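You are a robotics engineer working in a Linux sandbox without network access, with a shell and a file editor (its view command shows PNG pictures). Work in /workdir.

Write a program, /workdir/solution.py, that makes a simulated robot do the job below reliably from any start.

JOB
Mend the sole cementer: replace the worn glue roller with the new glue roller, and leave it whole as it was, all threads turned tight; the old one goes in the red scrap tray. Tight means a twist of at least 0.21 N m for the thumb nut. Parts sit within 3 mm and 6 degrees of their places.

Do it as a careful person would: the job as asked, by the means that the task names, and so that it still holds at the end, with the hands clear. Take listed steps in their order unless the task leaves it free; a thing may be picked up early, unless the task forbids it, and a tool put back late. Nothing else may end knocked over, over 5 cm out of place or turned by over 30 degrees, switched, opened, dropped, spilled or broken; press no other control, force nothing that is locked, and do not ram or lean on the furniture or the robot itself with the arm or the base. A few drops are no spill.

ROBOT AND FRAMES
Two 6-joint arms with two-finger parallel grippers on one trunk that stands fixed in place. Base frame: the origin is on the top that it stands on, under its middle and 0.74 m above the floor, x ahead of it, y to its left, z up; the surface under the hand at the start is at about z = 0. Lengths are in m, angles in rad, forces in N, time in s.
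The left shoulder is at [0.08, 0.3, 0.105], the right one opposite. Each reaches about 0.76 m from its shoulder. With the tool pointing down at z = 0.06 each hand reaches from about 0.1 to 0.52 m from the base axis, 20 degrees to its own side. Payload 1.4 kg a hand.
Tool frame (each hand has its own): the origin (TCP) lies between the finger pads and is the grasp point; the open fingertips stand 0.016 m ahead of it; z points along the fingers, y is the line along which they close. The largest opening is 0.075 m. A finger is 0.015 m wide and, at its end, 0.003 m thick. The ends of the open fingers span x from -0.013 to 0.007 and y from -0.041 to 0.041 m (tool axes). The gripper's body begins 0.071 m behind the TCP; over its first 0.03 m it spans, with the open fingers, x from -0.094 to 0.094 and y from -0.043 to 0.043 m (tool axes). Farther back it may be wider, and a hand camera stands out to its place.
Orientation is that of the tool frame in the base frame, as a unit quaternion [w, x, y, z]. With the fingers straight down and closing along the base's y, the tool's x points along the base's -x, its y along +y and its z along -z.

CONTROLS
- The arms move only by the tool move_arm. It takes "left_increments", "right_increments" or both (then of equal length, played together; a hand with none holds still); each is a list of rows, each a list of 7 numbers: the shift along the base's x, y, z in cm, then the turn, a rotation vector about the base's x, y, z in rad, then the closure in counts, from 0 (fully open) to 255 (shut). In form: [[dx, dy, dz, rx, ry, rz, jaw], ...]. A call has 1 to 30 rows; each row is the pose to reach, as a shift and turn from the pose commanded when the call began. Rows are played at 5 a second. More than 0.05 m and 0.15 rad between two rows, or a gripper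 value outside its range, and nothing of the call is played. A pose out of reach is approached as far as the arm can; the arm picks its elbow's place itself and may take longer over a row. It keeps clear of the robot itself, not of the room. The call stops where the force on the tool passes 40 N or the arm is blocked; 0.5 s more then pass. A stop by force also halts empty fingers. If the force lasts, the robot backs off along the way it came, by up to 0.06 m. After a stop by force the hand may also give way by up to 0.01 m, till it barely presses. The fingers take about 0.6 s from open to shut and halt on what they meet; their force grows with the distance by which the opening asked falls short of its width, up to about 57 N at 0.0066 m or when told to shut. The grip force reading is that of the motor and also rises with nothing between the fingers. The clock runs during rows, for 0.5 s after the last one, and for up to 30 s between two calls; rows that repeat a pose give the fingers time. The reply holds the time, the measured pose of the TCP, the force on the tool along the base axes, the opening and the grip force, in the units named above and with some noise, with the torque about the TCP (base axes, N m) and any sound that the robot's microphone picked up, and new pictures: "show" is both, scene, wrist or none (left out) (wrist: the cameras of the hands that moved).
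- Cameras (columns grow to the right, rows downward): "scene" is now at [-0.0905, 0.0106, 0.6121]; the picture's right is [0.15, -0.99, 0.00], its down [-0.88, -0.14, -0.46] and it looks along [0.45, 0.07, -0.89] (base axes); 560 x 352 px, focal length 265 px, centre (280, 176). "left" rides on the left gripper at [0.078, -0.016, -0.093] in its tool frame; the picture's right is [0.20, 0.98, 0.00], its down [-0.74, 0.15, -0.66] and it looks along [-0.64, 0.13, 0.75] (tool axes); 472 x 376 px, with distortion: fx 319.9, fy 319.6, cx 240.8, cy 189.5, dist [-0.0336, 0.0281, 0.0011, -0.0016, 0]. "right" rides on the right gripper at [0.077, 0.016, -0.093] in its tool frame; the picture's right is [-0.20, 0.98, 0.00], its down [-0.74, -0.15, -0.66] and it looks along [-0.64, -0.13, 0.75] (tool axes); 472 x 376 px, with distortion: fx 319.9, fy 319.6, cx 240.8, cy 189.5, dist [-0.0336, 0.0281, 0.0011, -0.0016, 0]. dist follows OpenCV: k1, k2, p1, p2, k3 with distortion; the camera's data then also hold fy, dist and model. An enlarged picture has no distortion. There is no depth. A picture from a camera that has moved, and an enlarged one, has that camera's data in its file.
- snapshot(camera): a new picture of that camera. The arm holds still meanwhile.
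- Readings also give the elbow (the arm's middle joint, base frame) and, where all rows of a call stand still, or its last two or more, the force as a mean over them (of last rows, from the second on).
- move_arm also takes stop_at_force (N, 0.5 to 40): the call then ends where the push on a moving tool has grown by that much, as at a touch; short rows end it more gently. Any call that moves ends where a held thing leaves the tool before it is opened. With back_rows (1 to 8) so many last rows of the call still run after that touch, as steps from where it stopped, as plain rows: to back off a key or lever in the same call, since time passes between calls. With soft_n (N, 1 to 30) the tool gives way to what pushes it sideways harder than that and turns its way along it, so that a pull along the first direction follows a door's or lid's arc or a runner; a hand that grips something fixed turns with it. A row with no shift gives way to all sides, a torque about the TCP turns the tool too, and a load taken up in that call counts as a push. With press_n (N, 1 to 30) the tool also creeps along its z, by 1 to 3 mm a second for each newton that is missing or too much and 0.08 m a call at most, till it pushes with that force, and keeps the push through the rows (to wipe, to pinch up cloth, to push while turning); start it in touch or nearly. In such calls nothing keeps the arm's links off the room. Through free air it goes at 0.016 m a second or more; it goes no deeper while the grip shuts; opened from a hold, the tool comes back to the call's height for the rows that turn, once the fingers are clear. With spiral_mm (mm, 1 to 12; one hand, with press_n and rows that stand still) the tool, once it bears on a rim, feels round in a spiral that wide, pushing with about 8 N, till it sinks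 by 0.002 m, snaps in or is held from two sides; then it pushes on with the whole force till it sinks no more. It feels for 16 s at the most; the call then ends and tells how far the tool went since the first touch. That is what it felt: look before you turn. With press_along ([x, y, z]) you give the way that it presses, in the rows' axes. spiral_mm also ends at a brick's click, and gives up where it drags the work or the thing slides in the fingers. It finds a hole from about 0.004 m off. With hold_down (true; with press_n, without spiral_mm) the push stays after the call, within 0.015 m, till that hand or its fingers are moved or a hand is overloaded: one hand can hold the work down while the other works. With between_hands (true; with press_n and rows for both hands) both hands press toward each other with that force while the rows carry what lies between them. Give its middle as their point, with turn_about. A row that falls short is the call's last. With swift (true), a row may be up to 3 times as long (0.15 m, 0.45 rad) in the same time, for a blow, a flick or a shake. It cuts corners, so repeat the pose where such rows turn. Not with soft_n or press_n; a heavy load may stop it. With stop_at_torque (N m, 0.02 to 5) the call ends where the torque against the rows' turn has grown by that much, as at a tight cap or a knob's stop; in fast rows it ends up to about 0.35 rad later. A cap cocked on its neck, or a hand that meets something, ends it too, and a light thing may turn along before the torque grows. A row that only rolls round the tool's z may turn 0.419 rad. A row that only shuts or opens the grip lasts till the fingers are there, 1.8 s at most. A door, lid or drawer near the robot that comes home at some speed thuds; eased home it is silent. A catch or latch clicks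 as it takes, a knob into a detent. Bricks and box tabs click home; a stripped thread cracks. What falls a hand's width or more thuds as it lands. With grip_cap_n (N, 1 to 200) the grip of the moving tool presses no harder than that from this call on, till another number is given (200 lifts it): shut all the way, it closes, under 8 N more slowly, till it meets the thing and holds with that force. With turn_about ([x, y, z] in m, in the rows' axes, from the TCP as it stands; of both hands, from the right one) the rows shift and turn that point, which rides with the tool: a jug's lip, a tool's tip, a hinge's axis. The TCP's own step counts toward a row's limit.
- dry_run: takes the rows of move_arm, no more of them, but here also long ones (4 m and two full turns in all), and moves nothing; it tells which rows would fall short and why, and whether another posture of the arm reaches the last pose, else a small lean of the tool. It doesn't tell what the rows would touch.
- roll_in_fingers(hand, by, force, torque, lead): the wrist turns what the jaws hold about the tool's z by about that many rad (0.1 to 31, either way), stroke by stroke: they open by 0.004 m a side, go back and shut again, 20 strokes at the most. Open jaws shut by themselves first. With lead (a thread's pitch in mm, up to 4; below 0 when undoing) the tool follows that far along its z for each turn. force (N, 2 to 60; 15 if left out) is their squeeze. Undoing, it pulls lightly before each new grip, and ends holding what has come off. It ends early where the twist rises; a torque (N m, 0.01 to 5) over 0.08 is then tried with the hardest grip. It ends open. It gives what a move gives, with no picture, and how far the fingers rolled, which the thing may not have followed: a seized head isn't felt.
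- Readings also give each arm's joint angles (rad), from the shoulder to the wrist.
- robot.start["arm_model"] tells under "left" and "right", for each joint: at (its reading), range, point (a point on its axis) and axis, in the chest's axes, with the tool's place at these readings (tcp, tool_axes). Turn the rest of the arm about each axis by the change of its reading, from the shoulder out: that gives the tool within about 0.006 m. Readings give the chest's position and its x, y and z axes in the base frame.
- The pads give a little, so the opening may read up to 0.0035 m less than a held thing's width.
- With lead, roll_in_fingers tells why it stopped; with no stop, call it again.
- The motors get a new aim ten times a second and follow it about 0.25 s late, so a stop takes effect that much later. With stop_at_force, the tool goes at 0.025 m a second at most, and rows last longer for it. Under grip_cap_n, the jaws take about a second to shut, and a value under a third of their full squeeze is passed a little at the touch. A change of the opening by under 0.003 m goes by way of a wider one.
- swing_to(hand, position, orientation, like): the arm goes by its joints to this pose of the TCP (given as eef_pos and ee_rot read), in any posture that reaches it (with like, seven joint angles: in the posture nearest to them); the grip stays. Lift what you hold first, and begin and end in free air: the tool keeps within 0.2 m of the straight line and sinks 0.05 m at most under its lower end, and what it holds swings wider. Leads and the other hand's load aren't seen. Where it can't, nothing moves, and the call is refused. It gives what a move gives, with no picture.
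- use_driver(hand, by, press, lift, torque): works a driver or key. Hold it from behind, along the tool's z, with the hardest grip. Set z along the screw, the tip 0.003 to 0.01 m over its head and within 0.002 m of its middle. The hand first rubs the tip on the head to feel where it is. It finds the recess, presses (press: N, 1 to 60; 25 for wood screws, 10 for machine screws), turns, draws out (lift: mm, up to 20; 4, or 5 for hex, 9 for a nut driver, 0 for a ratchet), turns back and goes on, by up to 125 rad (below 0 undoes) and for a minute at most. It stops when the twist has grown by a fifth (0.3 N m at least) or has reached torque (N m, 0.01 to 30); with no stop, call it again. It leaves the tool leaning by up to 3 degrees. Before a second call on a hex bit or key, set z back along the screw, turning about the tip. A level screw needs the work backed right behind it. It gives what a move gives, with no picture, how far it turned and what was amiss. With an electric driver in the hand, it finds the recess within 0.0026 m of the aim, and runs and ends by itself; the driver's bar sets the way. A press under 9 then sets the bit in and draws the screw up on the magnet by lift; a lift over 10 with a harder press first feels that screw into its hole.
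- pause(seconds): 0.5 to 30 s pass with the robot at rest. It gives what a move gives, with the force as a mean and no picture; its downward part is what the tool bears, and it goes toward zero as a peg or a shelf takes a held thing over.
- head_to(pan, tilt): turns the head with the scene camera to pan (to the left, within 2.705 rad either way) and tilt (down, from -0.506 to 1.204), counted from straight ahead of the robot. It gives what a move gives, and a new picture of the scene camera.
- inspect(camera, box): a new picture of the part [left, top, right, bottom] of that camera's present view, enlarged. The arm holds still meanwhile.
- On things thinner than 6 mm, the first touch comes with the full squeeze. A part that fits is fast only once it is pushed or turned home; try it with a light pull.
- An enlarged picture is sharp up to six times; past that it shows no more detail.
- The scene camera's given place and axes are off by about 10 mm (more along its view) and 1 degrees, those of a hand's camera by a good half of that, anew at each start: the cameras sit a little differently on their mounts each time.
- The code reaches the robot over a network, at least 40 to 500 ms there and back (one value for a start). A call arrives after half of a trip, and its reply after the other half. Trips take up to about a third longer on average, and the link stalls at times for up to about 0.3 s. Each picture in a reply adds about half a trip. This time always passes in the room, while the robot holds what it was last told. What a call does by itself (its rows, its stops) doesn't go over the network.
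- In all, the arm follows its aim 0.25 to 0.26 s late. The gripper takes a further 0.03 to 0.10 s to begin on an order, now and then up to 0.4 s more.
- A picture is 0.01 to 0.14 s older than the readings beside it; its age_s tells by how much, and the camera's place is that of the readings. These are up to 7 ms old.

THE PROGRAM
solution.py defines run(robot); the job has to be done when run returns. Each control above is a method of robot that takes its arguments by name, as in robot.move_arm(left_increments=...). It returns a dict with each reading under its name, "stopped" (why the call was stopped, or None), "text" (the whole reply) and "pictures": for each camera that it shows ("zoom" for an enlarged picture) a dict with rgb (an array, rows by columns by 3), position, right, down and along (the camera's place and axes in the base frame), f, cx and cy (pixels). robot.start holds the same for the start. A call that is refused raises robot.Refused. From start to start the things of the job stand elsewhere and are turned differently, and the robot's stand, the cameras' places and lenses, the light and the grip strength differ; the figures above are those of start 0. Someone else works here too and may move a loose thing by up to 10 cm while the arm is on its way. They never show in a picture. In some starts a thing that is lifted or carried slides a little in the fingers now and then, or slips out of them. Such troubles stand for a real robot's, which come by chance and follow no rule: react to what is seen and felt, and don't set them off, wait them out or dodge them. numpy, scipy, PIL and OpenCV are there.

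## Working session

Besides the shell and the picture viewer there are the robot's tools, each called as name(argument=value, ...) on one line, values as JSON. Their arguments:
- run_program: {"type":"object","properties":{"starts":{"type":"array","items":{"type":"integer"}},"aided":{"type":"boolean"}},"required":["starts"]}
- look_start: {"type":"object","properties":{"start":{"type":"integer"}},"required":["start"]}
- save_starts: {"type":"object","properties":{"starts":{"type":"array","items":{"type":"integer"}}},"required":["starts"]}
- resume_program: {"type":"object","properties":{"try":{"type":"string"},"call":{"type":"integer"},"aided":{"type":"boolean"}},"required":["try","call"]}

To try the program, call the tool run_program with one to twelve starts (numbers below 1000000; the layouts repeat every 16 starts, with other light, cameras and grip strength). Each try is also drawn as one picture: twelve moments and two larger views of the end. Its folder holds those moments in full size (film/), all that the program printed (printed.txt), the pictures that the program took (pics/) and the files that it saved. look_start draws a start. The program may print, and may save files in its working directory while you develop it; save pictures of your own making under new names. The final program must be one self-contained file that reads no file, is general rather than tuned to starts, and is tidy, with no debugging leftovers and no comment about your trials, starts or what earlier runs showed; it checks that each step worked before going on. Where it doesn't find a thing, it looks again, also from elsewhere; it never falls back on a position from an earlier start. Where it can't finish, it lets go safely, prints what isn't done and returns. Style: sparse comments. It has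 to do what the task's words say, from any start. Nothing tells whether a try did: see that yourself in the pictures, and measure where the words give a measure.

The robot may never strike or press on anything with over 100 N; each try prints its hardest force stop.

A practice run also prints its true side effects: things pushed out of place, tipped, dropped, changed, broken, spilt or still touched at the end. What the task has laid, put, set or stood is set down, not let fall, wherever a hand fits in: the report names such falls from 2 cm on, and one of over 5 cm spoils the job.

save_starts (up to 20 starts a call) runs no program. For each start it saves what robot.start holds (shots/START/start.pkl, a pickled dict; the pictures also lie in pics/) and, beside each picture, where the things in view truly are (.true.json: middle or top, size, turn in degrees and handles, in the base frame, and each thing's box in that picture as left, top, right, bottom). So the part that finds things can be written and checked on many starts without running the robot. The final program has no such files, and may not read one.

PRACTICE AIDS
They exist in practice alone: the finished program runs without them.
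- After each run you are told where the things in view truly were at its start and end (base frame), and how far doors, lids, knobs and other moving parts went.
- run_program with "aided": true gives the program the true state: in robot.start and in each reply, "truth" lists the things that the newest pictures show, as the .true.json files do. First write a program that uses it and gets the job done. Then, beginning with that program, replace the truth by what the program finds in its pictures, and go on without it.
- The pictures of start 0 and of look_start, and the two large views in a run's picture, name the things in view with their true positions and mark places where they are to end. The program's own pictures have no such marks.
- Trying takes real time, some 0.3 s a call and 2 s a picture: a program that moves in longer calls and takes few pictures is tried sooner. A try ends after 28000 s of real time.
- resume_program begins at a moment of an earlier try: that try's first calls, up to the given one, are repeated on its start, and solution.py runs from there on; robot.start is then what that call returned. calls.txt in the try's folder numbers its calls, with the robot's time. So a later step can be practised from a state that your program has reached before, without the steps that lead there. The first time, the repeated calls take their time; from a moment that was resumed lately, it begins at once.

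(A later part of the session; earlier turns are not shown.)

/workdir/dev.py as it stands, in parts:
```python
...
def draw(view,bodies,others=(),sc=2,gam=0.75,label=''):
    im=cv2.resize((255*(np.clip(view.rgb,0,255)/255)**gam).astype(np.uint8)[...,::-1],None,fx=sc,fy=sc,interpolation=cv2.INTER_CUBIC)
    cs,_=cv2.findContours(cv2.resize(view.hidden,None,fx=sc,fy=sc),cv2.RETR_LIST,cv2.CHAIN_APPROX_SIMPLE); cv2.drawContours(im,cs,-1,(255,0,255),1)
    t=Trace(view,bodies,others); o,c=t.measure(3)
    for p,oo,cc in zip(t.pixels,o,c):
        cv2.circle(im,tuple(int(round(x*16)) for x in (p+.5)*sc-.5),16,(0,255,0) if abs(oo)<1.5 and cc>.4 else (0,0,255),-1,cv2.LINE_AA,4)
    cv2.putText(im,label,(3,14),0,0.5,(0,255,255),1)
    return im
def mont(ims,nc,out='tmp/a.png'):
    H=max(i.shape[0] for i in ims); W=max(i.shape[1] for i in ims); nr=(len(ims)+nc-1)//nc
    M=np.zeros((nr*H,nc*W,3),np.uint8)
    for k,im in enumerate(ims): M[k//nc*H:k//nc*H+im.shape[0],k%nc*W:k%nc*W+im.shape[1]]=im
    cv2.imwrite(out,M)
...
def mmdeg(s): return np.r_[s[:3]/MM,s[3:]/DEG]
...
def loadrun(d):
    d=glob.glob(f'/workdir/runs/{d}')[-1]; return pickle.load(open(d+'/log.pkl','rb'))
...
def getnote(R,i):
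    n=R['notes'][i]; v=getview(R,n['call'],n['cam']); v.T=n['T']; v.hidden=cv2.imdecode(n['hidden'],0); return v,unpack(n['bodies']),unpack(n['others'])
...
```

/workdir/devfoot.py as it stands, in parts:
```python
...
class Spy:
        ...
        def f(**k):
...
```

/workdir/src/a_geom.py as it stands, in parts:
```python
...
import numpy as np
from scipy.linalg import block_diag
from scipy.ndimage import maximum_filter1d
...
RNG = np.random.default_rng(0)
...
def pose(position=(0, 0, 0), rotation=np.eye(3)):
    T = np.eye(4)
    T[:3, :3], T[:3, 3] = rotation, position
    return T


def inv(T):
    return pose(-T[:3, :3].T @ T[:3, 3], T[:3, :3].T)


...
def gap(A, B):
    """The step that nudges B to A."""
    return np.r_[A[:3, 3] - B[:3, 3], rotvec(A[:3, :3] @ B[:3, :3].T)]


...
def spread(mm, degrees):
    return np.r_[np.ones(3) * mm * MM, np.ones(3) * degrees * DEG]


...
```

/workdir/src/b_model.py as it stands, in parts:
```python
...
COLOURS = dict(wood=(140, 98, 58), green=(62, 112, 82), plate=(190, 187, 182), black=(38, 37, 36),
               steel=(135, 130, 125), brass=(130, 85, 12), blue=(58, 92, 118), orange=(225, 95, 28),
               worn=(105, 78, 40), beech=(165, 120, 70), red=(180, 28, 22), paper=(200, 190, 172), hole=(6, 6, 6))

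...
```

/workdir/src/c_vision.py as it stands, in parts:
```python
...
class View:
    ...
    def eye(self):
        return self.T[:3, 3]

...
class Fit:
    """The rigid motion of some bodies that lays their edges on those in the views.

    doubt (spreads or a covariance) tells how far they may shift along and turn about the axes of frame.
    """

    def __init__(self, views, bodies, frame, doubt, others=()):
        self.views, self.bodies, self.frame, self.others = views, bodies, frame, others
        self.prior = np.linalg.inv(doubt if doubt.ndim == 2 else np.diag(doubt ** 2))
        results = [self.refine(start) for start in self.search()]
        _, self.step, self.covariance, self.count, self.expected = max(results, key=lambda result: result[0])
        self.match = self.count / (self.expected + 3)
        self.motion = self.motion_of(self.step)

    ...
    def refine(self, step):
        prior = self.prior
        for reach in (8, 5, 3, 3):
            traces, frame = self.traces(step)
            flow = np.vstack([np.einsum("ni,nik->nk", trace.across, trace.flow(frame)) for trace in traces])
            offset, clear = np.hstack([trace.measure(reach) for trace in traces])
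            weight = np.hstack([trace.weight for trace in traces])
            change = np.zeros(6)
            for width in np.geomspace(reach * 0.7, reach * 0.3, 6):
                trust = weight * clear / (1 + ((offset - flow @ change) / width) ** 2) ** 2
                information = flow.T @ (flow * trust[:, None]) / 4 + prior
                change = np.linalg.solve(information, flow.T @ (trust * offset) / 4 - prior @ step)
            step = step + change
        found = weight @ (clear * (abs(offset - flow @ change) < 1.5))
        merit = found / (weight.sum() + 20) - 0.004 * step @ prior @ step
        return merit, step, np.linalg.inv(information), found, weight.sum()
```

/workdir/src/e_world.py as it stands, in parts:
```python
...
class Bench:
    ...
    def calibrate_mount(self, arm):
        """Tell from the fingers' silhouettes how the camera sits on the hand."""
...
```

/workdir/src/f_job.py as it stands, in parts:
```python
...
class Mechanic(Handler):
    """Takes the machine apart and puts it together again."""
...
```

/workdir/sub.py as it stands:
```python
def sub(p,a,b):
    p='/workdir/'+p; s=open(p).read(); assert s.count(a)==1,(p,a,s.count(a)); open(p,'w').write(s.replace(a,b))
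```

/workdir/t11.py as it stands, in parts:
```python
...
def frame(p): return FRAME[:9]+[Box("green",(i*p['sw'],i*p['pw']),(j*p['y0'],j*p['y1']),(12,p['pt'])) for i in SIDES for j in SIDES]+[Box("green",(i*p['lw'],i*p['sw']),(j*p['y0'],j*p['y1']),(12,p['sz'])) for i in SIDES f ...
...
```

```bash
cd /workdir; cat t26.py; echo ------; cat t25.py; echo -----; cat t24.py; echo ----; cat t21.py; ls -la tmp/*.pkl; cat dev.py
```

```text
from dev import *
A=pickle.load(open('tmp/ds2.pkl','rb')); F=pickle.load(open('tmp/feat.pkl','rb'))
SH={'thumb nut':NUT,'gap block':BLOCK,'bridge plate':PLATE,'pressure roller':PRESSURE_ROLLER,'new glue roller':glue_roller('orange'),'worn glue roller':glue_roller('worn'),'scrap tray':TRAY}
def q(f): m,w,ms,ws,c1,c2,seen,N,_=f[3]; return eval(sys.argv[1])
t=sorted([f for f in F if f[2] in('true','found')],key=q)[:14]; f=sorted([f for f in F if f[2] not in('true','found') and f[0]!='scrap tray'],key=q)[::-1][:14]; ims=[]; S=260
for x in t+f:
    k,R,T,lab=A[x[3][-1]]; v,B,O=getnote(R,0); p=v.project(np.vstack([apply(T,s.corners()) for s in SH[k[0]]])); p=np.clip(p,0,v.size); c=(p.min(0)+p.max(0))/2; sc=S/min(np.ptp(p,axis=0).max()*1.5,500); kk=min(sc,5)
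    im=cv2.warpAffine(draw(v,[(SH[k[0]],T)],O,sc=kk,gam=.6),np.array([[sc/kk,0,S/2-c[0]*sc],[0,sc/kk,S/2-c[1]*sc]]),(S,S)); cv2.putText(im,'%s m%.2f w%.2f c%.2f s%.2f n%d'%(lab[:2],*np.array(x[3])[[0,1,5,6,7]]),(3,14),0,.42,(0,255,255),1); ims.append(im)
mont(ims,7)
------
import pickle,numpy as np,sys
np.set_printoptions(precision=2,suppress=True,linewidth=220)
F=pickle.load(open('tmp/feat.pkl','rb'))
for e in sys.argv[1:]:
    print(e); allt=[];allf=[]
    for n in sorted({f[0] for f in F}):
        s='%-9s'%n[:9]
        for cam in('hand','head'):
            def val(L):
                m,w,ms,ws,c1,c2,seen,N,_=np.array([f[3] for f in F if f[:2]==(n,cam) and f[2] in L]).T; return eval(e)
            t,f=val(('true','found')),val(('false','fake')); allt+=list(t); allf+=list(f)
            s+=' | %s true %s false %s'%(cam,np.percentile(t,[0,5,50]),np.percentile(f,[50,95,100]))
        if len(sys.argv)==2: print(s)
    allt,allf=np.array(allt),np.array(allf); print('  miss 1/3/10%: thr',np.percentile(allt,[1,3,10]),'false',np.array([(allf>x).mean()*100 for x in np.percentile(allt,[1,3,10])]))
-----
from dev import *
import scipy.linalg
A=pickle.load(open('tmp/ds2.pkl','rb'))
SH={'thumb nut':NUT,'gap block':BLOCK,'bridge plate':PLATE,'pressure roller':PRESSURE_ROLLER,'new glue roller':glue_roller('orange'),'worn glue roller':glue_roller('worn'),'scrap tray':TRAY}
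COLOURS.update(worn=(105,85,55),red=(180,40,32),brass=(130,82,18))
def job(i):
    k,R,T,lab=A[i]; v,B,O=getnote(R,0); S=SH[k[0]]; th=Thing('',S)
    f=Fit([v],[(S,T)],pose(T[:3,3]),spread(1,1),O); T=f.motion@T
    t=Trace(v,[(S,T)],O); o,c=t.measure(3); good=c*(abs(o)<1.5); W=t.weight
    if W.sum()<8: return None
    ch=v.lookup(v.tint,t.pixels+2.5*t.across)-v.lookup(v.tint,t.pixels-2.5*t.across); cos=np.where(norm(t.step)>.5,(unit(ch)*t.step).sum(1),1)
    def mw(g):
        m=W@g/(W.sum()+3); H=lambda x:t.across.T@(t.across*x[:,None])
        return m,scipy.linalg.eigvalsh(H(W*g)+np.eye(2)*1,H(W)+np.eye(2)*2)[0]
    px=v.project(apply(T,th.sample)); (near,_,own,wh),(far,_,beh,_)=(cast(v,px,b) for b in([(S,T)],O))
    seen=v.shows(px)&(near<far); ob=v.lookup(v.tint,px)+[.13,0,0]; sc=np.array([.5,1,1])
    do,db=norm((ob-own)*sc),norm((ob-beh)*sc); dif=np.clip(norm((own-beh)*sc)/.2,0,1)*seen
    c1=(dif@(do<db)+1)/(dif.sum()+2); c2=(seen&(do<.13+.35*norm(own[:,1:]))).sum()/(seen.sum()+1)
    return (*k,lab,[*mw(good),*mw(good*(cos>.3)),c1,c2,seen.mean(),W.sum(),i])
from multiprocessing import Pool
cv2.setNumThreads(1)
F=[x for x in Pool(2).map(job,range(len(A))) if x]; pickle.dump(F,open('tmp/feat.pkl','wb'))
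----
# match at the true pose and at a wrong place, per part and camera
from dev import *
from collections import defaultdict
import os
if not os.path.exists('tmp/ds1.pkl'):
    D=defaultdict(list)
    for d in sorted(glob.glob('runs/01[78]*')):
        R=loadrun(d[5:]); G=defaultdict(list)
        for i,n in enumerate(R['notes']):
            name=n['name'].split(' n=')[0]; cam='head' if n['cam']=='zoom' else 'hand'
            if n['kind']=='measure':
                T=M0@inv(n['others'][0][1])@n['bodies'][0][1]
                ts=[norm(T[:3,3]-t['centre']) for t in R['log'][n['call']][2].get('truth',[]) if t['name']==name and 'centre' in t]
                if ts and min(ts)<(.025 if 'tray' in name else .009) and not('nut' in name and d[-3:] in('201','203','119')): G[name,cam].append(n)
            if n['kind']=='sight': G['sight',cam].append(n)
        for k,v in G.items():
            for j in RNG.permutation(len(v))[:2]: n=v[j]; D[k].append(dict(log={n['call']:(0,0,dict(pictures=R['log'][n['call']][2]['pictures']))},notes=[n]))
    pickle.dump(dict(D),open('tmp/ds1.pkl','wb'))
D=pickle.load(open('tmp/ds1.pkl','rb'))
SH={'thumb nut':NUT,'gap block':BLOCK,'bridge plate':PLATE,'pressure roller':PRESSURE_ROLLER,'new glue roller':glue_roller('orange'),'worn glue roller':glue_roller('worn'),'scrap tray':TRAY}
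def job(k):
    a=[]
    for R in D[k]:
        v,B,O=getnote(R,0)
        if k[0] in SH: B=[(SH[k[0]],B[0][1])]
        T=B[0][1]; f=Fit([v],B,pose(T[:3,3]),spread(2,2),O)
        if f.expected<12: continue
        s=np.r_[unit(RNG.normal(size=2))*.05,0]; g=Fit([v],[(x,shifted(t,s)) for x,t in B],pose(T[:3,3]+s),spread([7,7,3],[3,3,9]),O)
        a.append([f.match,f.count,norm(f.step[:3])/MM,g.match if g.expected>12 else 0])
    a=np.array(a); return '%-17s %s n=%d true p0/10/50 %s count %.0f step %.1f | false p50/90/100 %s'%(*k,len(a),np.percentile(a[:,0],[0,10,50]),np.median(a[:,1]),np.median(a[:,2]),np.percentile(a[:,3],[50,90,100]))
from multiprocessing import Pool
cv2.setNumThreads(1)
print('\n'.join(Pool(2).map(job,[k for k in sorted(D) if len(sys.argv)<2 or sys.argv[1] in k[0]],1)))
-rw-r--r-- 1 agent agent 47578811 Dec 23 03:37 tmp/ds1.pkl
-rw-r--r-- 1 agent agent 64213917 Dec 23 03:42 tmp/ds2.pkl
-rw-r--r-- 1 agent agent   241661 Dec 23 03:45 tmp/feat.pkl
-rw-r--r-- 1 agent agent 19271577 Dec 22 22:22 tmp/fits.pkl
-rw-r--r-- 1 agent agent 19271577 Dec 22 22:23 tmp/fits2.pkl
-rw-r--r-- 1 agent agent      880 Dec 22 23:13 tmp/p.pkl
-rw-r--r-- 1 agent agent      619 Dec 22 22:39 tmp/pf.pkl
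import glob,pickle,sys,time
for _f in sorted(glob.glob('/workdir/src/*.py')): exec(compile(open(_f).read(),_f,'exec'))
np.set_printoptions(precision=2,suppress=True,linewidth=200)
M0=pose([.175,.07,0])
def whole(m):
    F,P,N,B=m
    return [(F,M0),(P,shifted(M0,[0,0,.132])),(N,shifted(M0,[.024,.066,.1335])),(N,shifted(M0,[-.024,-.066,.1335])),(B,shifted(M0,[0,.084,.094])),(B,M0@pose([0,-.084,.094],turn(Z*np.pi)))]
def draw(view,bodies,others=(),sc=2,gam=0.75,label=''):
    im=cv2.resize((255*(np.clip(view.rgb,0,255)/255)**gam).astype(np.uint8)[...,::-1],None,fx=sc,fy=sc,interpolation=cv2.INTER_CUBIC)
    cs,_=cv2.findContours(cv2.resize(view.hidden,None,fx=sc,fy=sc),cv2.RETR_LIST,cv2.CHAIN_APPROX_SIMPLE); cv2.drawContours(im,cs,-1,(255,0,255),1)
    t=Trace(view,bodies,others); o,c=t.measure(3)
    for p,oo,cc in zip(t.pixels,o,c):
        cv2.circle(im,tuple(int(round(x*16)) for x in (p+.5)*sc-.5),16,(0,255,0) if abs(oo)<1.5 and cc>.4 else (0,0,255),-1,cv2.LINE_AA,4)
    cv2.putText(im,label,(3,14),0,0.5,(0,255,255),1)
    return im
def mont(ims,nc,out='tmp/a.png'):
    H=max(i.shape[0] for i in ims); W=max(i.shape[1] for i in ims); nr=(len(ims)+nc-1)//nc
    M=np.zeros((nr*H,nc*W,3),np.uint8)
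    for k,im in enumerate(ims): M[k//nc*H:k//nc*H+im.shape[0],k%nc*W:k%nc*W+im.shape[1]]=im
    cv2.imwrite(out,M)
def tcp(r,h):
    q=r[h+'_ee_rot']; return pose(r[h+'_eef_pos'],Rotation.from_quat([*q[1:],q[0]]).as_matrix())
def mmdeg(s): return np.r_[s[:3]/MM,s[3:]/DEG]
def fk2(m,q):
    T=pose([0,0,.105]); ax=[];pt=[]
    for a,p,q0,qq in zip(m['axis'],m['point'],m['at'],q):
        a=np.array(a,float);p=np.array(p)
        if not a.any(): continue
        a=unit(a); ax.append(T[:3,:3]@a); pt.append(apply(T,p)); R=turn(a*(qq-q0)); T=T@pose(p-R@p,R)
    T=T@pose(m['tcp'],turn(rotvec(np.array(m['tool_axes']).T))); ax=np.array(ax);pt=np.array(pt)
    return T,np.c_[np.cross(ax,T[:3,3]-pt),ax].T,ax,pt
def move_pts(P,idx,B0,B1):
    S0=[(s,T) for sh,T in B0 for s in sh]; S1=[(s,T) for sh,T in B1 for s in sh]; Q=P.copy()
    for k in np.unique(idx):
        (a,Ta),(b,Tb)=S0[k],S1[k]; m=idx==k; l=apply(inv(Ta),P[m])-a.centre
        if isinstance(a,Outline):
            l=l+a.centre; d=np.diff(a.points,axis=0); u=np.clip(((l[:,None]-a.points[:-1])*d).sum(-1)/(d*d).sum(-1),0,1)
            j=norm(a.points[:-1]+u[...,None]*d-l[:,None]).argmin(1); u=u[np.arange(len(j)),j][:,None]
            l=b.points[j]*(1-u)+b.points[j+1]*u-b.centre
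        elif isinstance(a,Box): l=l/a.half*b.half
        else: l=l*(a.along*b.half/a.half+(1-a.along)*b.radius/a.radius)
        Q[m]=apply(Tb,l+b.centre)
    return Q
def bundle(items,p,free,iters=(4,3,3,2),ps=2.0,anchor=None):
    """items: (view, fn(p)->bodies)"""
    p0=dict(p); n=len(free)
    for reach in iters:
        H=np.eye(n)/ps**2; g=np.array([(p0[k]-p[k])/ps**2 for k in free]); keep=[]; cache={}; rr=[]
        for item in items:
            group=item if isinstance(item,list) else [item]; parts=[]
            for v,fn in group[::-1]:
                v.T=group[0][0].T
                if fn not in cache: cache[fn]=(fn(p),[fn({**p,k:p[k]+.01}) for k in free])
                B0,Bs=cache[fn]; t=Trace(v,B0,getattr(v,'others',()),pitch=4); o,c=t.measure(reach)
                w=t.weight*c/(1+(o/(reach*.4))**2)**2/4
                A=np.einsum('ni,nik->nk',t.across,t.flow(v.T))
                B=np.array([((v.project(move_pts(t.points,t.solid,B0,b))-t.pixels)*t.across).sum(1)/.01 for b in Bs]).T
                parts.append((o,w,A,B))
            o,w,A,B=[np.concatenate(x) for x in zip(*parts)]
            Ai=np.linalg.inv(A.T@(A*w[:,None])+np.diag((spread(3,1) if anchor is None else anchor)**-2)); AB=A.T@(B*w[:,None]); Ao=A.T@(w*o)
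            if anchor is not None: Ao=Ao+gap(inv(v.read)@v.T,np.eye(4))/anchor**2
            H+=B.T@(B*w[:,None])-AB.T@Ai@AB; g+=B.T@(w*o)-AB.T@Ai@Ao; keep.append((v,Ai,AB,Ao)); rr.append(np.sqrt((w*o*o).sum()/w.sum()))
        d=np.linalg.solve(H,g)
        for k,x in zip(free,d): p[k]+=x
        for v,Ai,AB,Ao in keep:
            s=Ai@(Ao-AB@d); v.T=v.T@inv(pose(s[:3],turn(s[3:])))
        print('rms %.3f'%np.mean(rr),end=' ')
    print('\n'+' '.join(f'{k}={p[k]:.1f}({s:.1f})' for k,s in zip(free,np.sqrt(np.diag(np.linalg.inv(H))))))
def q6(r,h): return np.delete(np.array(r[h+'_joint angles'],float),2)
def ik2(m,T,q):
    q=q.copy()
    for _ in range(12):
        T0,J,_,_=fk2(m,np.insert(q,2,0)); q+=np.linalg.solve(J,gap(T,T0))
    return q
def note(*a,**k): pass
def say(*a): print(*a)
def loadrun(d):
    d=glob.glob(f'/workdir/runs/{d}')[-1]; return pickle.load(open(d+'/log.pkl','rb'))
def getview(R,call,cam=None):
    ps=R['log'][call][2]['pictures']; p=dict(ps[cam] if cam else list(ps.values())[0]); p['rgb']=cv2.imdecode(p['rgb'],1)[...,::-1]; return View(p)
def unpack(bs):
    out=[]
    for sh,T in bs:
        S=[]
        for n,d in sh: o=object.__new__(globals()[n]); o.__dict__.update(d); S.append(o)
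        out.append((S,T))
    return out
def getnote(R,i):
    n=R['notes'][i]; v=getview(R,n['call'],n['cam']); v.T=n['T']; v.hidden=cv2.imdecode(n['hidden'],0); return v,unpack(n['bodies']),unpack(n['others'])
def check(*a): pass
class FakeLink:
    def __init__(s,r): s.readings=dict(r)
class FakeRobot:
    def __init__(s,r): s.start=r
def restore(R,k):
    s=R['states'][k]; b=Mechanic(FakeRobot({**s['readings'],'pictures':R['start']['pictures']}))
    for a,d in zip(b.arms,s['arms']): a.__dict__.update(d); a.load=b.parts[d['load']] if d['load'] is not None else None
    for p,d in zip(b.parts,s['parts']): p.__dict__.update(d); p.gripped=d['gripped'] and Grip(*d['gripped'])
    b.__dict__.update(s['bench']); return b
```

```bash
cd /workdir; cat fake.py; cat t16.py; cat story.py
```

```text
# crude kinematic stand-in for logic tests:  python3 fake.py START [drop spec ...]
from dev import *
import json,traceback
np.set_printoptions(precision=1,suppress=True,linewidth=200)
def note(kind,name,match,T=None,*a):
    if kind not in('sight','watch') or match<.5: print('  ',kind,name,'%.2f'%match,mmdeg(gap(T,np.eye(4))) if T is not None else '')
def render(T,f,c,size,bodies):
    W,H=size; v=View.__new__(View); v.T=T; v.f=f; v.centre=np.array(c)-.5
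    S=2; px=np.stack(np.meshgrid((np.arange(W*S)+.5)/S-.5,(np.arange(H*S)+.5)/S-.5),-1)
    img=np.tile(np.float32(COLOURS['wood']),(H*S,W*S,1)); dep=np.full((H*S,W*S),9.)
    for sh,B in bodies:
        for s in sh:
            P=apply(B,s.corners()); z=apply(inv(T),P)[:,2]
            if z.max()<.01: continue
            p=v.project(P)*S; lo=np.clip(p.min(0)-4,0,[W*S,H*S]).astype(int); hi=np.clip(p.max(0)+6,0,[W*S,H*S]).astype(int)
            if (hi<=lo).any(): continue
            sl=np.s_[lo[1]:hi[1],lo[0]:hi[0]]; r=v.rays(px[sl].reshape(-1,2))
            d,n=s.hit((v.eye-B[:3,3])@B[:3,:3],r@B[:3,:3]); d=d.reshape(dep[sl].shape); n=(n@B[:3,:3].T).reshape(*d.shape,3)
            m=d<dep[sl]; dep[sl][m]=d[m]; img[sl][m]=np.float32(COLOURS[s.colour])*(0.8+.25*(n[m]@unit(np.array([-.3,.4,1]))))[:,None]
    img=cv2.resize(img,size,interpolation=cv2.INTER_AREA)
    return v,img
class Fake:
    class Refused(Exception): pass
    def __init__(s,k):
        s.start=pickle.load(open(f'shots/{k}/start.pkl','rb')); s.w=w=Mechanic(s); s.n=0
        tr={t['name']:t for t in json.load(open(f'shots/{k}/pics/000_scene.true.json'))['things']}
        w.frame.T=M0
        for p in (w.worn,*w.upper): p.T=w.home(p)
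        w.cradle.T=pose((.269,-.206,0)); w.new.T=pose((.269,-.206,.03))
        t=tr['scrap tray']; w.tray.T=pose((*t['centre'][:2],0),turn(Z*(t['yaw']+90)*DEG))
        t=tr['leaflet']; w.leaflet.T=pose(t['centre'],turn(Z*(t['yaw']+90)*DEG)@turn(-Y*54*DEG))
        s.turns={n:0. for n in w.nuts}; s.cmd={a:a.read_pose() for a in w.arms}; s.at=dict(s.cmd); s.wd={a:.075 for a in w.arms}; s.hold={a:None for a in w.arms}
        s.head=View(s.start['pictures']['scene']).read
        s.mount={a:inv(a.read_pose())@View(s.start['pictures'][a.name]).read for a in w.arms}
        s.hook=lambda s,a:None; s.tz={a:0 for a in w.arms}
    def pic(s,T,f,c,size,arm=None):
        v,img=render(T,f,c,size,[(p.shape,p.T) for p in s.w.parts])
        if arm:
            for pts in fingers(s.wd[arm]): cv2.fillPoly(img,[np.int32(v.project(apply(s.at[arm],pts*MM))*16)],(30,30,30),cv2.LINE_AA,4)
        img=np.clip(img+np.random.normal(0,2,img.shape),0,255).astype(np.uint8); s.last=img
        return dict(rgb=img,position=T[:3,3],right=T[:3,0],down=T[:3,1],along=T[:3,2],f=f,cx=c[0],cy=c[1])
    def reply(s,stopped=None,text='',**pics):
        r=dict(stopped=stopped,text=text,pictures=pics); s.n+=1
        for a in s.w.arms:
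            T=s.at[a]; r[a.name+'_eef_pos']=T[:3,3]; r[a.name+'_ee_rot']=np.roll(Rotation.from_matrix(T[:3,:3]).as_quat(),1)
            r[a.name+'_width']=s.wd[a]; r[a.name+'_joint angles']=np.insert(a.q,2,0); r[a.name+'_ft_torque']=[0,0,s.tz[a]]
        return r
    def head_to(s,pan,tilt):
        R=turn(Z*pan)@turn(Y*tilt)@np.array([-Y,-Z,X]).T; s.head=pose(s.head[:3,3],R)
        return s.reply(scene=s.pic(s.head,265,(280,176),(560,352)))
    def inspect(s,camera,box):
        k=560/(box[2]-box[0]); return s.reply(zoom=s.pic(s.head,265*k,((280-box[0])*k,(176-box[1])*k),(560,352)))
    def snapshot(s,camera):
        a=s.w.arms[camera=='right']; return s.reply(**{camera:s.pic(s.at[a]@s.mount[a],320,(240,189),(472,376),a)})
    def move_arm(s,left_increments=None,right_increments=None,**o):
        w=s.w; a=w.arms[left_increments is None]; rows=np.array(left_increments or right_increments); assert 0<len(rows)<=30,len(rows)
        c0=s.cmd[a]; stop=None; text=''; jaw=.075*(1-rows[-1,6]/255); p=s.hold[a]
        if p and jaw>s.wd[a]:
            s.hold[a]=None
            if not(p in s.turns and s.turns[p]<6):
                m=w.misfit(p)
                if norm(m[:2])<.004 and p not in s.turns: p.T=p.aligned(w.home(p),p.T)
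                else:
                    down=min(p.lies,key=lambda l:p.T[2,:3]@l); T0=p.T
                    if p in s.turns and abs(p.T[2,2])<.5: down=unit(-p.T[2,:3]*[1,1,0])
                    p.T=pose(p.T[:3,3],swing(p.T[:3,:3]@down,-Z)@p.T[:3,:3]); p.T=shifted(p.T,-Z*Relief(w.known([p])).headroom(apply(p.T,p.surface)))
                    print('      SIM released',p.name,'moved',mmdeg(gap(p.T,T0)),'at',p.T[:3,3]/MM,'down',down)
            p=None
        if not p:
            s.wd[a]=jaw
            if jaw==0:
                for q in w.loose[1:]:
                    L=apply(inv(s.at[a])@q.T,q.surface); m=(L[:,0]>-.013)&(L[:,0]<.006)&(abs(L[:,1])<.037)&(abs(L[:,2]-.005)<.01)
                    if m.any() and not(p and q.T[2,3]<p.T[2,3]):
                        s.wd[a]=np.ptp(L[m,1])-.0003; s.hold[a]=p=q; q.held=inv(s.at[a])@q.T
                        if q not in s.turns or s.turns[q]>=6: print('      SIM grip',q.name,'off %.1f'%((L[m,1].max()+L[m,1].min())/2/MM))
        rel=Relief([t for t in w.known([p])],0)
        for r in rows:
            T=s.cmd[a]=nudged(c0,r[:6]*[.01,.01,.01,1,1,1]); s.tz[a]=0
            aim=a.solve(T,a.q); T=a.forward(aim-np.clip(aim-a.q,-a.STICTION,a.STICTION))[0]
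            if p:
                N=T@p.held; H=w.home(p); near=norm((N-H)[:2,3])<.005
                if p in s.turns and near and (s.turns[p]<6 or N[2,3]<H[2,3]+.0076):
                    d=yaw_of(N@inv(p.T))/2/np.pi; s.turns[p]=min(s.turns[p]+d,6); s.tz[a]=max(0,-s.turns[p])*360*.025
                    T=shifted(T,H[:3,3]+Z*s.turns[p]*.00125-N[:3,3])
                    if o.get('stop_at_torque') and s.tz[a]>.12: stop='torque'
                elif near: T=shifted(T,Z*max(0,H[2,3]-N[2,3]))
                else:
                    h=rel.headroom(apply(N,p.surface))
                    if h<-.009: print('      SIM load hits',p.name,h)
                    T=shifted(T,Z*max(0,-h))
                p.T=T@p.held
            h=rel.headroom(apply(T,hand_surface(round(s.wd[a]/MM))))
            if h<-.001: print('      SIM hand hits %.1f'%(h/MM),T[:3,3]/MM)
            a.q=a.solve(T,a.q)
            if (a.q<a.limits[:,0]).any() or (a.q>a.limits[:,1]).any(): print('      SIM out of reach',a.q,T[:3,3]/MM)
            s.at[a]=T
            if p and s.hook(s,a): s.hold[a]=None; s.wd[a]=0; stop='left the tool'
            if stop: s.cmd[a]=T; break
        return s.reply(stop,text)
def staged(b,r):
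    for k in r: yield k
import dev; dev.note=note; dev.staged=staged
def dropper(specs):
    # spec: (index in loose, min z, position, rotvec deg)
    def hook(s,a):
        p=s.hold[a]
        for sp in specs:
            if s.w.loose[sp[0]] is p and norm((p.T-s.w.home(p))[:2,3])>.03:
                specs.remove(sp); p.T=pose(np.r_[np.array(sp[1])*MM,.3],turn(Z*sp[3]*DEG)@swing(unit(np.array(sp[2],float)),-Z)); p.T=shifted(p.T,-Z*Relief(s.w.known([p])).headroom(apply(p.T,p.surface))); print('      SIM DROP',p.name,p.T[:3,3]/MM); return True
    return hook
if __name__=='__main__':
    r=Fake(sys.argv[1]); r.hook=dropper([eval(x) for x in sys.argv[2:]]); t=time.time(); run(r); print('calls',r.n,'time',time.time()-t)
# head search on saved start pictures (warped)
from fake import *
import dev
class Warp:
    class Refused(Exception): pass
    def __init__(s,k):
        s.start=pickle.load(open(f'shots/{k}/start.pkl','rb')); s.p=s.start['pictures']['scene']; s.v=View(s.p); s.T=s.v.read
    def pic(s,f,c):
        K=lambda f,c:np.array([[f,0,c[0]-.5],[0,f,c[1]-.5],[0,0,1]]); T=s.T
        H=K(f,c)@T[:3,:3].T@s.v.read[:3,:3]@np.linalg.inv(K(s.p['f'],(s.p['cx'],s.p['cy'])))
        return dict(rgb=cv2.warpPerspective(np.uint8(s.p['rgb']),H,(560,352),flags=cv2.INTER_CUBIC,borderMode=cv2.BORDER_REPLICATE),position=T[:3,3],right=T[:3,0],down=T[:3,1],along=T[:3,2],f=f,cx=c[0],cy=c[1])
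    def head_to(s,pan,tilt):
        s.T=pose(s.T[:3,3],turn(Z*pan)@turn(Y*tilt)@np.array([-Y,-Z,X]).T); return dict(pictures=dict(scene=s.pic(s.p['f'],(280,176))))
    def inspect(s,camera,box):
        k=min(560/(box[2]-box[0]),1.6); m=np.array([box[0]+box[2],box[1]+box[3]])/2
        return dict(pictures=dict(zoom=s.pic(s.p['f']*k,(np.array([280,176])-m)*k+(280,176))))
L=[]
dev.note=lambda kind,name,match,*a: L.append('%s %.2f'%(name[:4],match))
for k in sys.argv[1:]:
    L.clear(); t=time.time(); b=Mechanic(Warp(k)); tr={t['name']:t for t in json.load(open(f'shots/{k}/pics/000_scene.true.json'))['things']}
    try: b.locate_things(); b.choose(b.tray,b.survey(b.tray))
    except Trouble as e: print(k,e,L); continue
    W=M0@inv(b.frame.T); o=[]
    for p in (b.new,b.leaflet,b.tray):
        o.append('None' if p.T is None or p.name not in tr else str(np.int32(np.r_[((W@p.T)[:3,3]-tr[p.name]['centre'])/MM,(yaw_of(W@p.T)/DEG-tr[p.name]['yaw']-90+90)%(180 if p is b.tray else 360)-90])))
    print(k,'f',int(b.wide.f),*o,*L,'%.0fs'%(time.time()-t))
# story.py RUN... : short account of a run
import sys,glob,re
for g in sys.argv[1:]:
  for d in sorted(glob.glob('runs/'+g+'*')):
    out=[]
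    short=lambda s:s.replace('the ','').replace('thumb ','').replace(' glue roller','').replace('gap ','').replace('bridge ','').replace(' roller','').replace(' is not where it was',' gone').replace(' out of fingers','').strip()
    for l in open(d+'/log.txt'):
        m=re.search(r'===== round (\d+)',l)
        if m: r=m[1]
        if '-----' in l and 'bearings' not in l: out.append(r+':'+short(l.split('-----')[1]))
        if 'TROUBLE' in l and 'slipped' not in l or 'TROUBLE' in l and 'DROP' not in out[-1]: out.append('!'+short(l.split('TROUBLE')[1])[:60])
        if ' DROP ' in l: out.append('DROP@'+str([round(float(x)) for x in l.split('[')[2].split(']')[0].split()]).replace(' ',''))
        if 'Traceback' in l: out.append('CRASH')
        if ' real ' in l: out.append(l.split(']')[1].strip())
    s=' '.join(out); print(d[5:],s[:1000],'...'+s[-30:] if len(s)>1000 else '')
```

```bash
cd /workdir; cp -r src tmp/src_v4; cat > tmp/e1.py <<'EOF'
from sub import sub
sub('src/a_geom.py','from scipy.linalg import block_diag','from scipy.linalg import block_diag, eigvalsh')
sub('src/c_vision.py','''        _, self.step, self.covariance, self.count, self.expected = max(results, key=lambda result: result[0])
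        self.match = self.count / (self.expected + 3)
''','''        _, self.step, self.covariance, self.match, self.size = max(results, key=lambda result: result[0])
''')
sub('src/c_vision.py','''        found = weight @ (clear * (abs(offset - flow @ change) < 1.5))
        merit = found / (weight.sum() + 20) - 0.004 * step @ prior @ step
        return merit, step, np.linalg.inv(information), found, weight.sum()
''','''        found, size = weight * clear * (abs(offset - flow @ change) < 1.5), weight.sum()
        across = np.vstack([trace.across for trace in traces])
        weakest = eigvalsh(across.T * found @ across + np.eye(2), across.T * weight @ across + 2 * np.eye(2))[0]
        match = (found.sum() / (size + 3) + weakest) / 2
        merit = match * size / (size + 10) - 0.004 * step @ prior @ step
        return merit, step, np.linalg.inv(information), match, size
''')
sub('src/c_vision.py','''turn about the axes of frame.
    """''','''turn about the axes of frame.
    size is how much edge should show, match the share that does, overall and in its weakest direction.
    """''')
sub('src/b_model.py','brass=(130, 85, 12)','brass=(130, 82, 18)')
sub('src/b_model.py','worn=(105, 78, 40)','worn=(105, 85, 55)')
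sub('src/b_model.py','red=(180, 28, 22)','red=(180, 40, 32)')
EOF
PYTHONPATH=. python3 tmp/e1.py; sed -i 's/f\.expected/f.size/g; s/g\.expected/g.size/g; s/f\.count/f.size/g' t21.py; OMP_NUM_THREADS=1 python3 t21.py
cat > t27.py <<'EOF'
from dev import *
import dev
M=[]
dev.note=lambda k,n,m,T,*a: M.append([m,*mmdeg(gap(T,np.eye(4)))])
class R:
    Refused=Exception
    def __init__(s,k): s.start=pickle.load(open(f'shots/{k}/start.pkl','rb'))
    def snapshot(s,camera): return dict(pictures=s.start['pictures'])
for k in range(1000,1060):
    b=Mechanic(R(k))
    for a in b.arms: b.calibrate_mount(a)
M=np.array(M); print(np.percentile(M[:,0],[0,2,5,10,50,100]),M.std(0),M.mean(0))
EOF
OMP_NUM_THREADS=1 python3 t27.py
```

```text
bridge plate      hand n=40 true p0/10/50 [0.84 0.91 0.92] count 76 step 0.1 | false p50/90/100 [0.32 0.53 0.65]
bridge plate      head n=40 true p0/10/50 [0.62 0.68 0.7 ] count 145 step 0.5 | false p50/90/100 [0.25 0.46 0.77]
gap block         hand n=40 true p0/10/50 [0.61 0.62 0.69] count 45 step 0.2 | false p50/90/100 [0.21 0.29 0.39]
gap block         head n=40 true p0/10/50 [0.63 0.68 0.76] count 73 step 0.2 | false p50/90/100 [0.18 0.32 0.52]
new glue roller   hand n=30 true p0/10/50 [0.63 0.67 0.74] count 93 step 0.1 | false p50/90/100 [0.27 0.38 0.49]
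new glue roller   head n=40 true p0/10/50 [0.61 0.73 0.78] count 120 step 0.2 | false p50/90/100 [0.24 0.33 0.45]
pressure roller   hand n=40 true p0/10/50 [0.46 0.51 0.65] count 118 step 0.3 | false p50/90/100 [0.22 0.34 0.43]
pressure roller   head n=40 true p0/10/50 [0.58 0.66 0.71] count 120 step 0.2 | false p50/90/100 [0.24 0.32 0.46]
scrap tray        hand n=16 true p0/10/50 [0.78 0.8  0.85] count 61 step 0.2 | false p50/90/100 [0.46 0.83 0.85]
scrap tray        head n=40 true p0/10/50 [0.51 0.57 0.67] count 68 step 0.6 | false p50/90/100 [0.4  0.6  0.83]
sight             hand n=38 true p0/10/50 [0.31 0.53 0.71] count 107 step 0.2 | false p50/90/100 [0.2  0.45 0.54]
thumb nut         hand n=34 true p0/10/50 [0.59 0.68 0.75] count 35 step 0.5 | false p50/90/100 [0.09 0.2  0.25]
thumb nut         head n=27 true p0/10/50 [0.29 0.67 0.7 ] count 41 step 0.1 | false p50/90/100 [0.07 0.12 0.35]
worn glue roller  hand n=30 true p0/10/50 [0.49 0.59 0.65] count 98 step 0.2 | false p50/90/100 [0.24 0.43 0.64]
worn glue roller  head n=34 true p0/10/50 [0.57 0.68 0.79] count 98 step 0.3 | false p50/90/100 [0.29 0.41 0.51]
[0.76 0.78 0.8  0.82 0.88 0.93] [0.04 5.31 3.56 5.2  0.22 0.12 0.15] [ 0.87 -0.12  0.53 -0.29 -0.03 -0.01 -0.02]
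```

```bash
cd /workdir; cat > t28.py <<'EOF'
from dev import *
cv2.setNumThreads(1)
def job(d):
    R=loadrun(d[5:]); out=[]
    idx=[i for i,n in enumerate(R['notes']) if n['kind']=='sight']
    for i in RNG.permutation(idx)[:25]:
        v,B,O=getnote(R,i); f=Fit([v],B,pose(B[0][1][:3,3]),spread(1,.5),O)
        out.append((f.match,f.size,R['notes'][i]['match'],d,i,draw(v,B,O,sc=1,label='%.2f %.2f n%d'%(f.match,R['notes'][i]['match'],f.size)) if f.match<.55 else None))
    return out
from multiprocessing import Pool
A=sum(Pool(2).map(job,sorted(glob.glob('runs/017*'))),[]); A.sort(key=lambda a:a[0])
a=np.array([x[:3] for x in A]); print(np.percentile(a,[0,1,3,10,50],axis=0)); print([x[:5] for x in A[:4]])
mont([x[5] for x in A[:8]],4)
EOF
OMP_NUM_THREADS=1 python3 t28.py
```

```text
[[  0.04   0.     0.  ]
 [  0.11   0.     0.  ]
 [  0.25  14.5    0.37]
 [  0.4   27.06   0.53]
 [  0.7  107.67   0.72]]
[(np.float64(0.03846153846186752), np.float64(11.0), np.float64(0.35477529891899656), 'runs/017_start116', np.int64(274)), (np.float64(0.09054533394737317), np.float64(28.88912520592947), np.float64(0.5564227065925313), 'runs/017_start115', np.int64(138)), (np.float64(0.10631465457467831), np.float64(16.90143662928179), np.float64(0.4731757970459585), 'runs/017_start115', np.int64(132)), (np.float64(0.16732455006362712), np.float64(15.137486135359643), np.float64(0.7650261443594227), 'runs/017_start118', np.int64(277))]
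```

View /workdir/tmp/a.png

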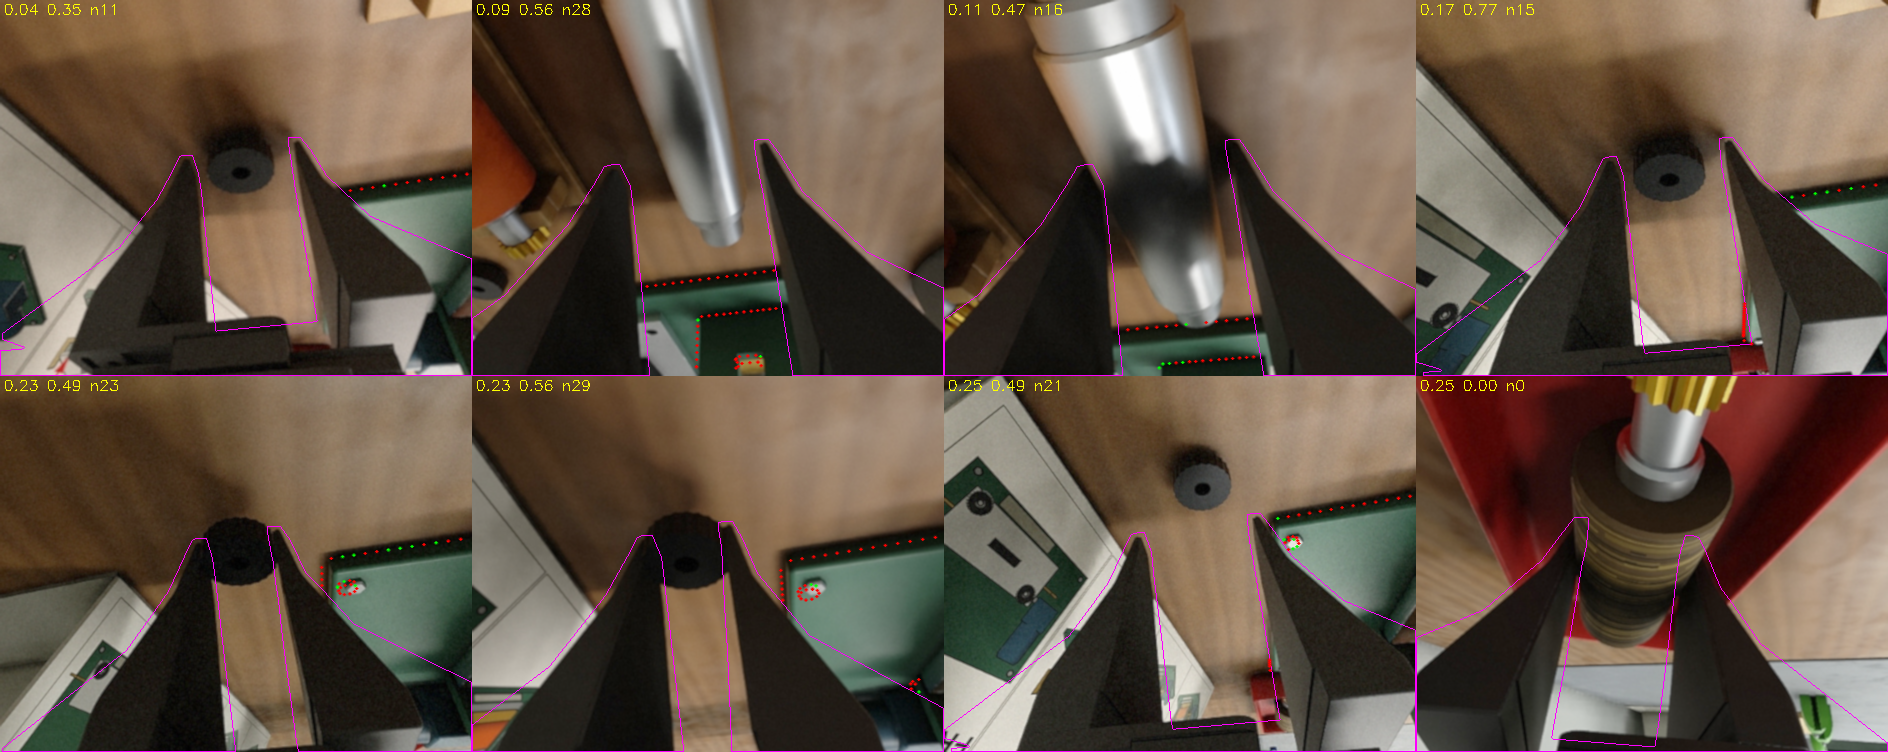

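```bash
cd /workdir; python3 t25.py "c2"; python3 t25.py "(m+w)/2*np.minimum(1,c2/.7)*np.minimum(1,seen/.55)**.5*np.minimum(1,N/25)"; python3 t25.py "(m+w)/2*(c2+.1)*np.minimum(1,seen/.55)**.5*np.minimum(1,N/25)" "(m+w)/2*np.minimum(1,c2/.8)*np.minimum(1,seen/.55)**.5" "(m+w)/2*np.minimum(1,c2/.5)" "(m+w)/2"; for r in 017 018; do grep -c turned runs/${r}*/log.txt | cut -d: -f2 | tr '\n' ' '; done
```

```text
c2
bridge pl | hand true [0.91 0.97 0.99] false [0.36 0.94 0.95] | head true [0.87 0.9  0.93] false [0.36 0.79 0.83]
gap block | hand true [0.51 0.68 0.98] false [0.61 0.99 1.  ] | head true [0.6  0.81 0.96] false [0.7  0.99 1.  ]
new glue  | hand true [0.77 0.79 0.9 ] false [0.15 0.85 0.94] | head true [0.79 0.84 0.94] false [0.63 0.82 0.84]
pressure  | hand true [0.66 0.72 0.83] false [0.5  0.84 0.9 ] | head true [0.44 0.5  0.7 ] false [0.38 0.69 0.81]
scrap tra | hand true [0.68 0.76 0.97] false [0.89 0.98 0.98] | head true [0.82 0.83 0.92] false [0.66 0.98 0.99]
thumb nut | hand true [0.37 0.48 0.87] false [0.05 0.56 0.77] | head true [0.68 0.7  0.81] false [0.02 0.73 0.78]
worn glue | hand true [0.8  0.82 0.91] false [0.62 0.87 0.98] | head true [0.66 0.74 0.87] false [0.42 0.73 0.79]
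  miss 1/3/10%: thr [0.5  0.63 0.74] false [42.79 32.92 21.21]
(m+w)/2*np.minimum(1,c2/.7)*np.minimum(1,seen/.55)**.5*np.minimum(1,N/25)
bridge pl | hand true [0.84 0.86 0.91] false [0.1  0.63 0.7 ] | head true [0.62 0.67 0.7 ] false [0.15 0.46 0.48]
gap block | hand true [0.49 0.5  0.62] false [0.14 0.38 0.45] | head true [0.56 0.61 0.76] false [0.13 0.37 0.43]
new glue  | hand true [0.63 0.64 0.73] false [0.05 0.31 0.41] | head true [0.28 0.33 0.77] false [0.13 0.31 0.52]
pressure  | hand true [0.46 0.47 0.66] false [0.11 0.33 0.42] | head true [0.36 0.4  0.67] false [0.08 0.24 0.35]
scrap tra | hand true [0.45 0.45 0.5 ] false [0.39 0.54 0.56] | head true [0.45 0.52 0.68] false [0.25 0.45 0.61]
thumb nut | hand true [0.1  0.17 0.75] false [0.01 0.18 0.43] | head true [0.03 0.39 0.7 ] false [0.01 0.28 0.35]
worn glue | hand true [0.43 0.5  0.65] false [0.19 0.44 0.66] | head true [0.24 0.29 0.75] false [0.19 0.35 0.49]
  miss 1/3/10%: thr [0.26 0.39 0.51] false [19.85  7.77  2.47]
(m+w)/2*(c2+.1)*np.minimum(1,seen/.55)**.5*np.minimum(1,N/25)
  miss 1/3/10%: thr [0.22 0.33 0.49] false [20.59  8.26  2.59]
(m+w)/2*np.minimum(1,c2/.8)*np.minimum(1,seen/.55)**.5
  miss 1/3/10%: thr [0.26 0.35 0.5 ] false [18.87  9.74  2.71]
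(m+w)/2*np.minimum(1,c2/.5)
  miss 1/3/10%: thr [0.44 0.51 0.61] false [7.64 4.69 3.21]
(m+w)/2
  miss 1/3/10%: thr [0.44 0.51 0.61] false [13.19  8.14  4.81]
6 2 2 0 2 2 2 2 2 30 2 31 0 0 0 0 2 0 0 2 
```

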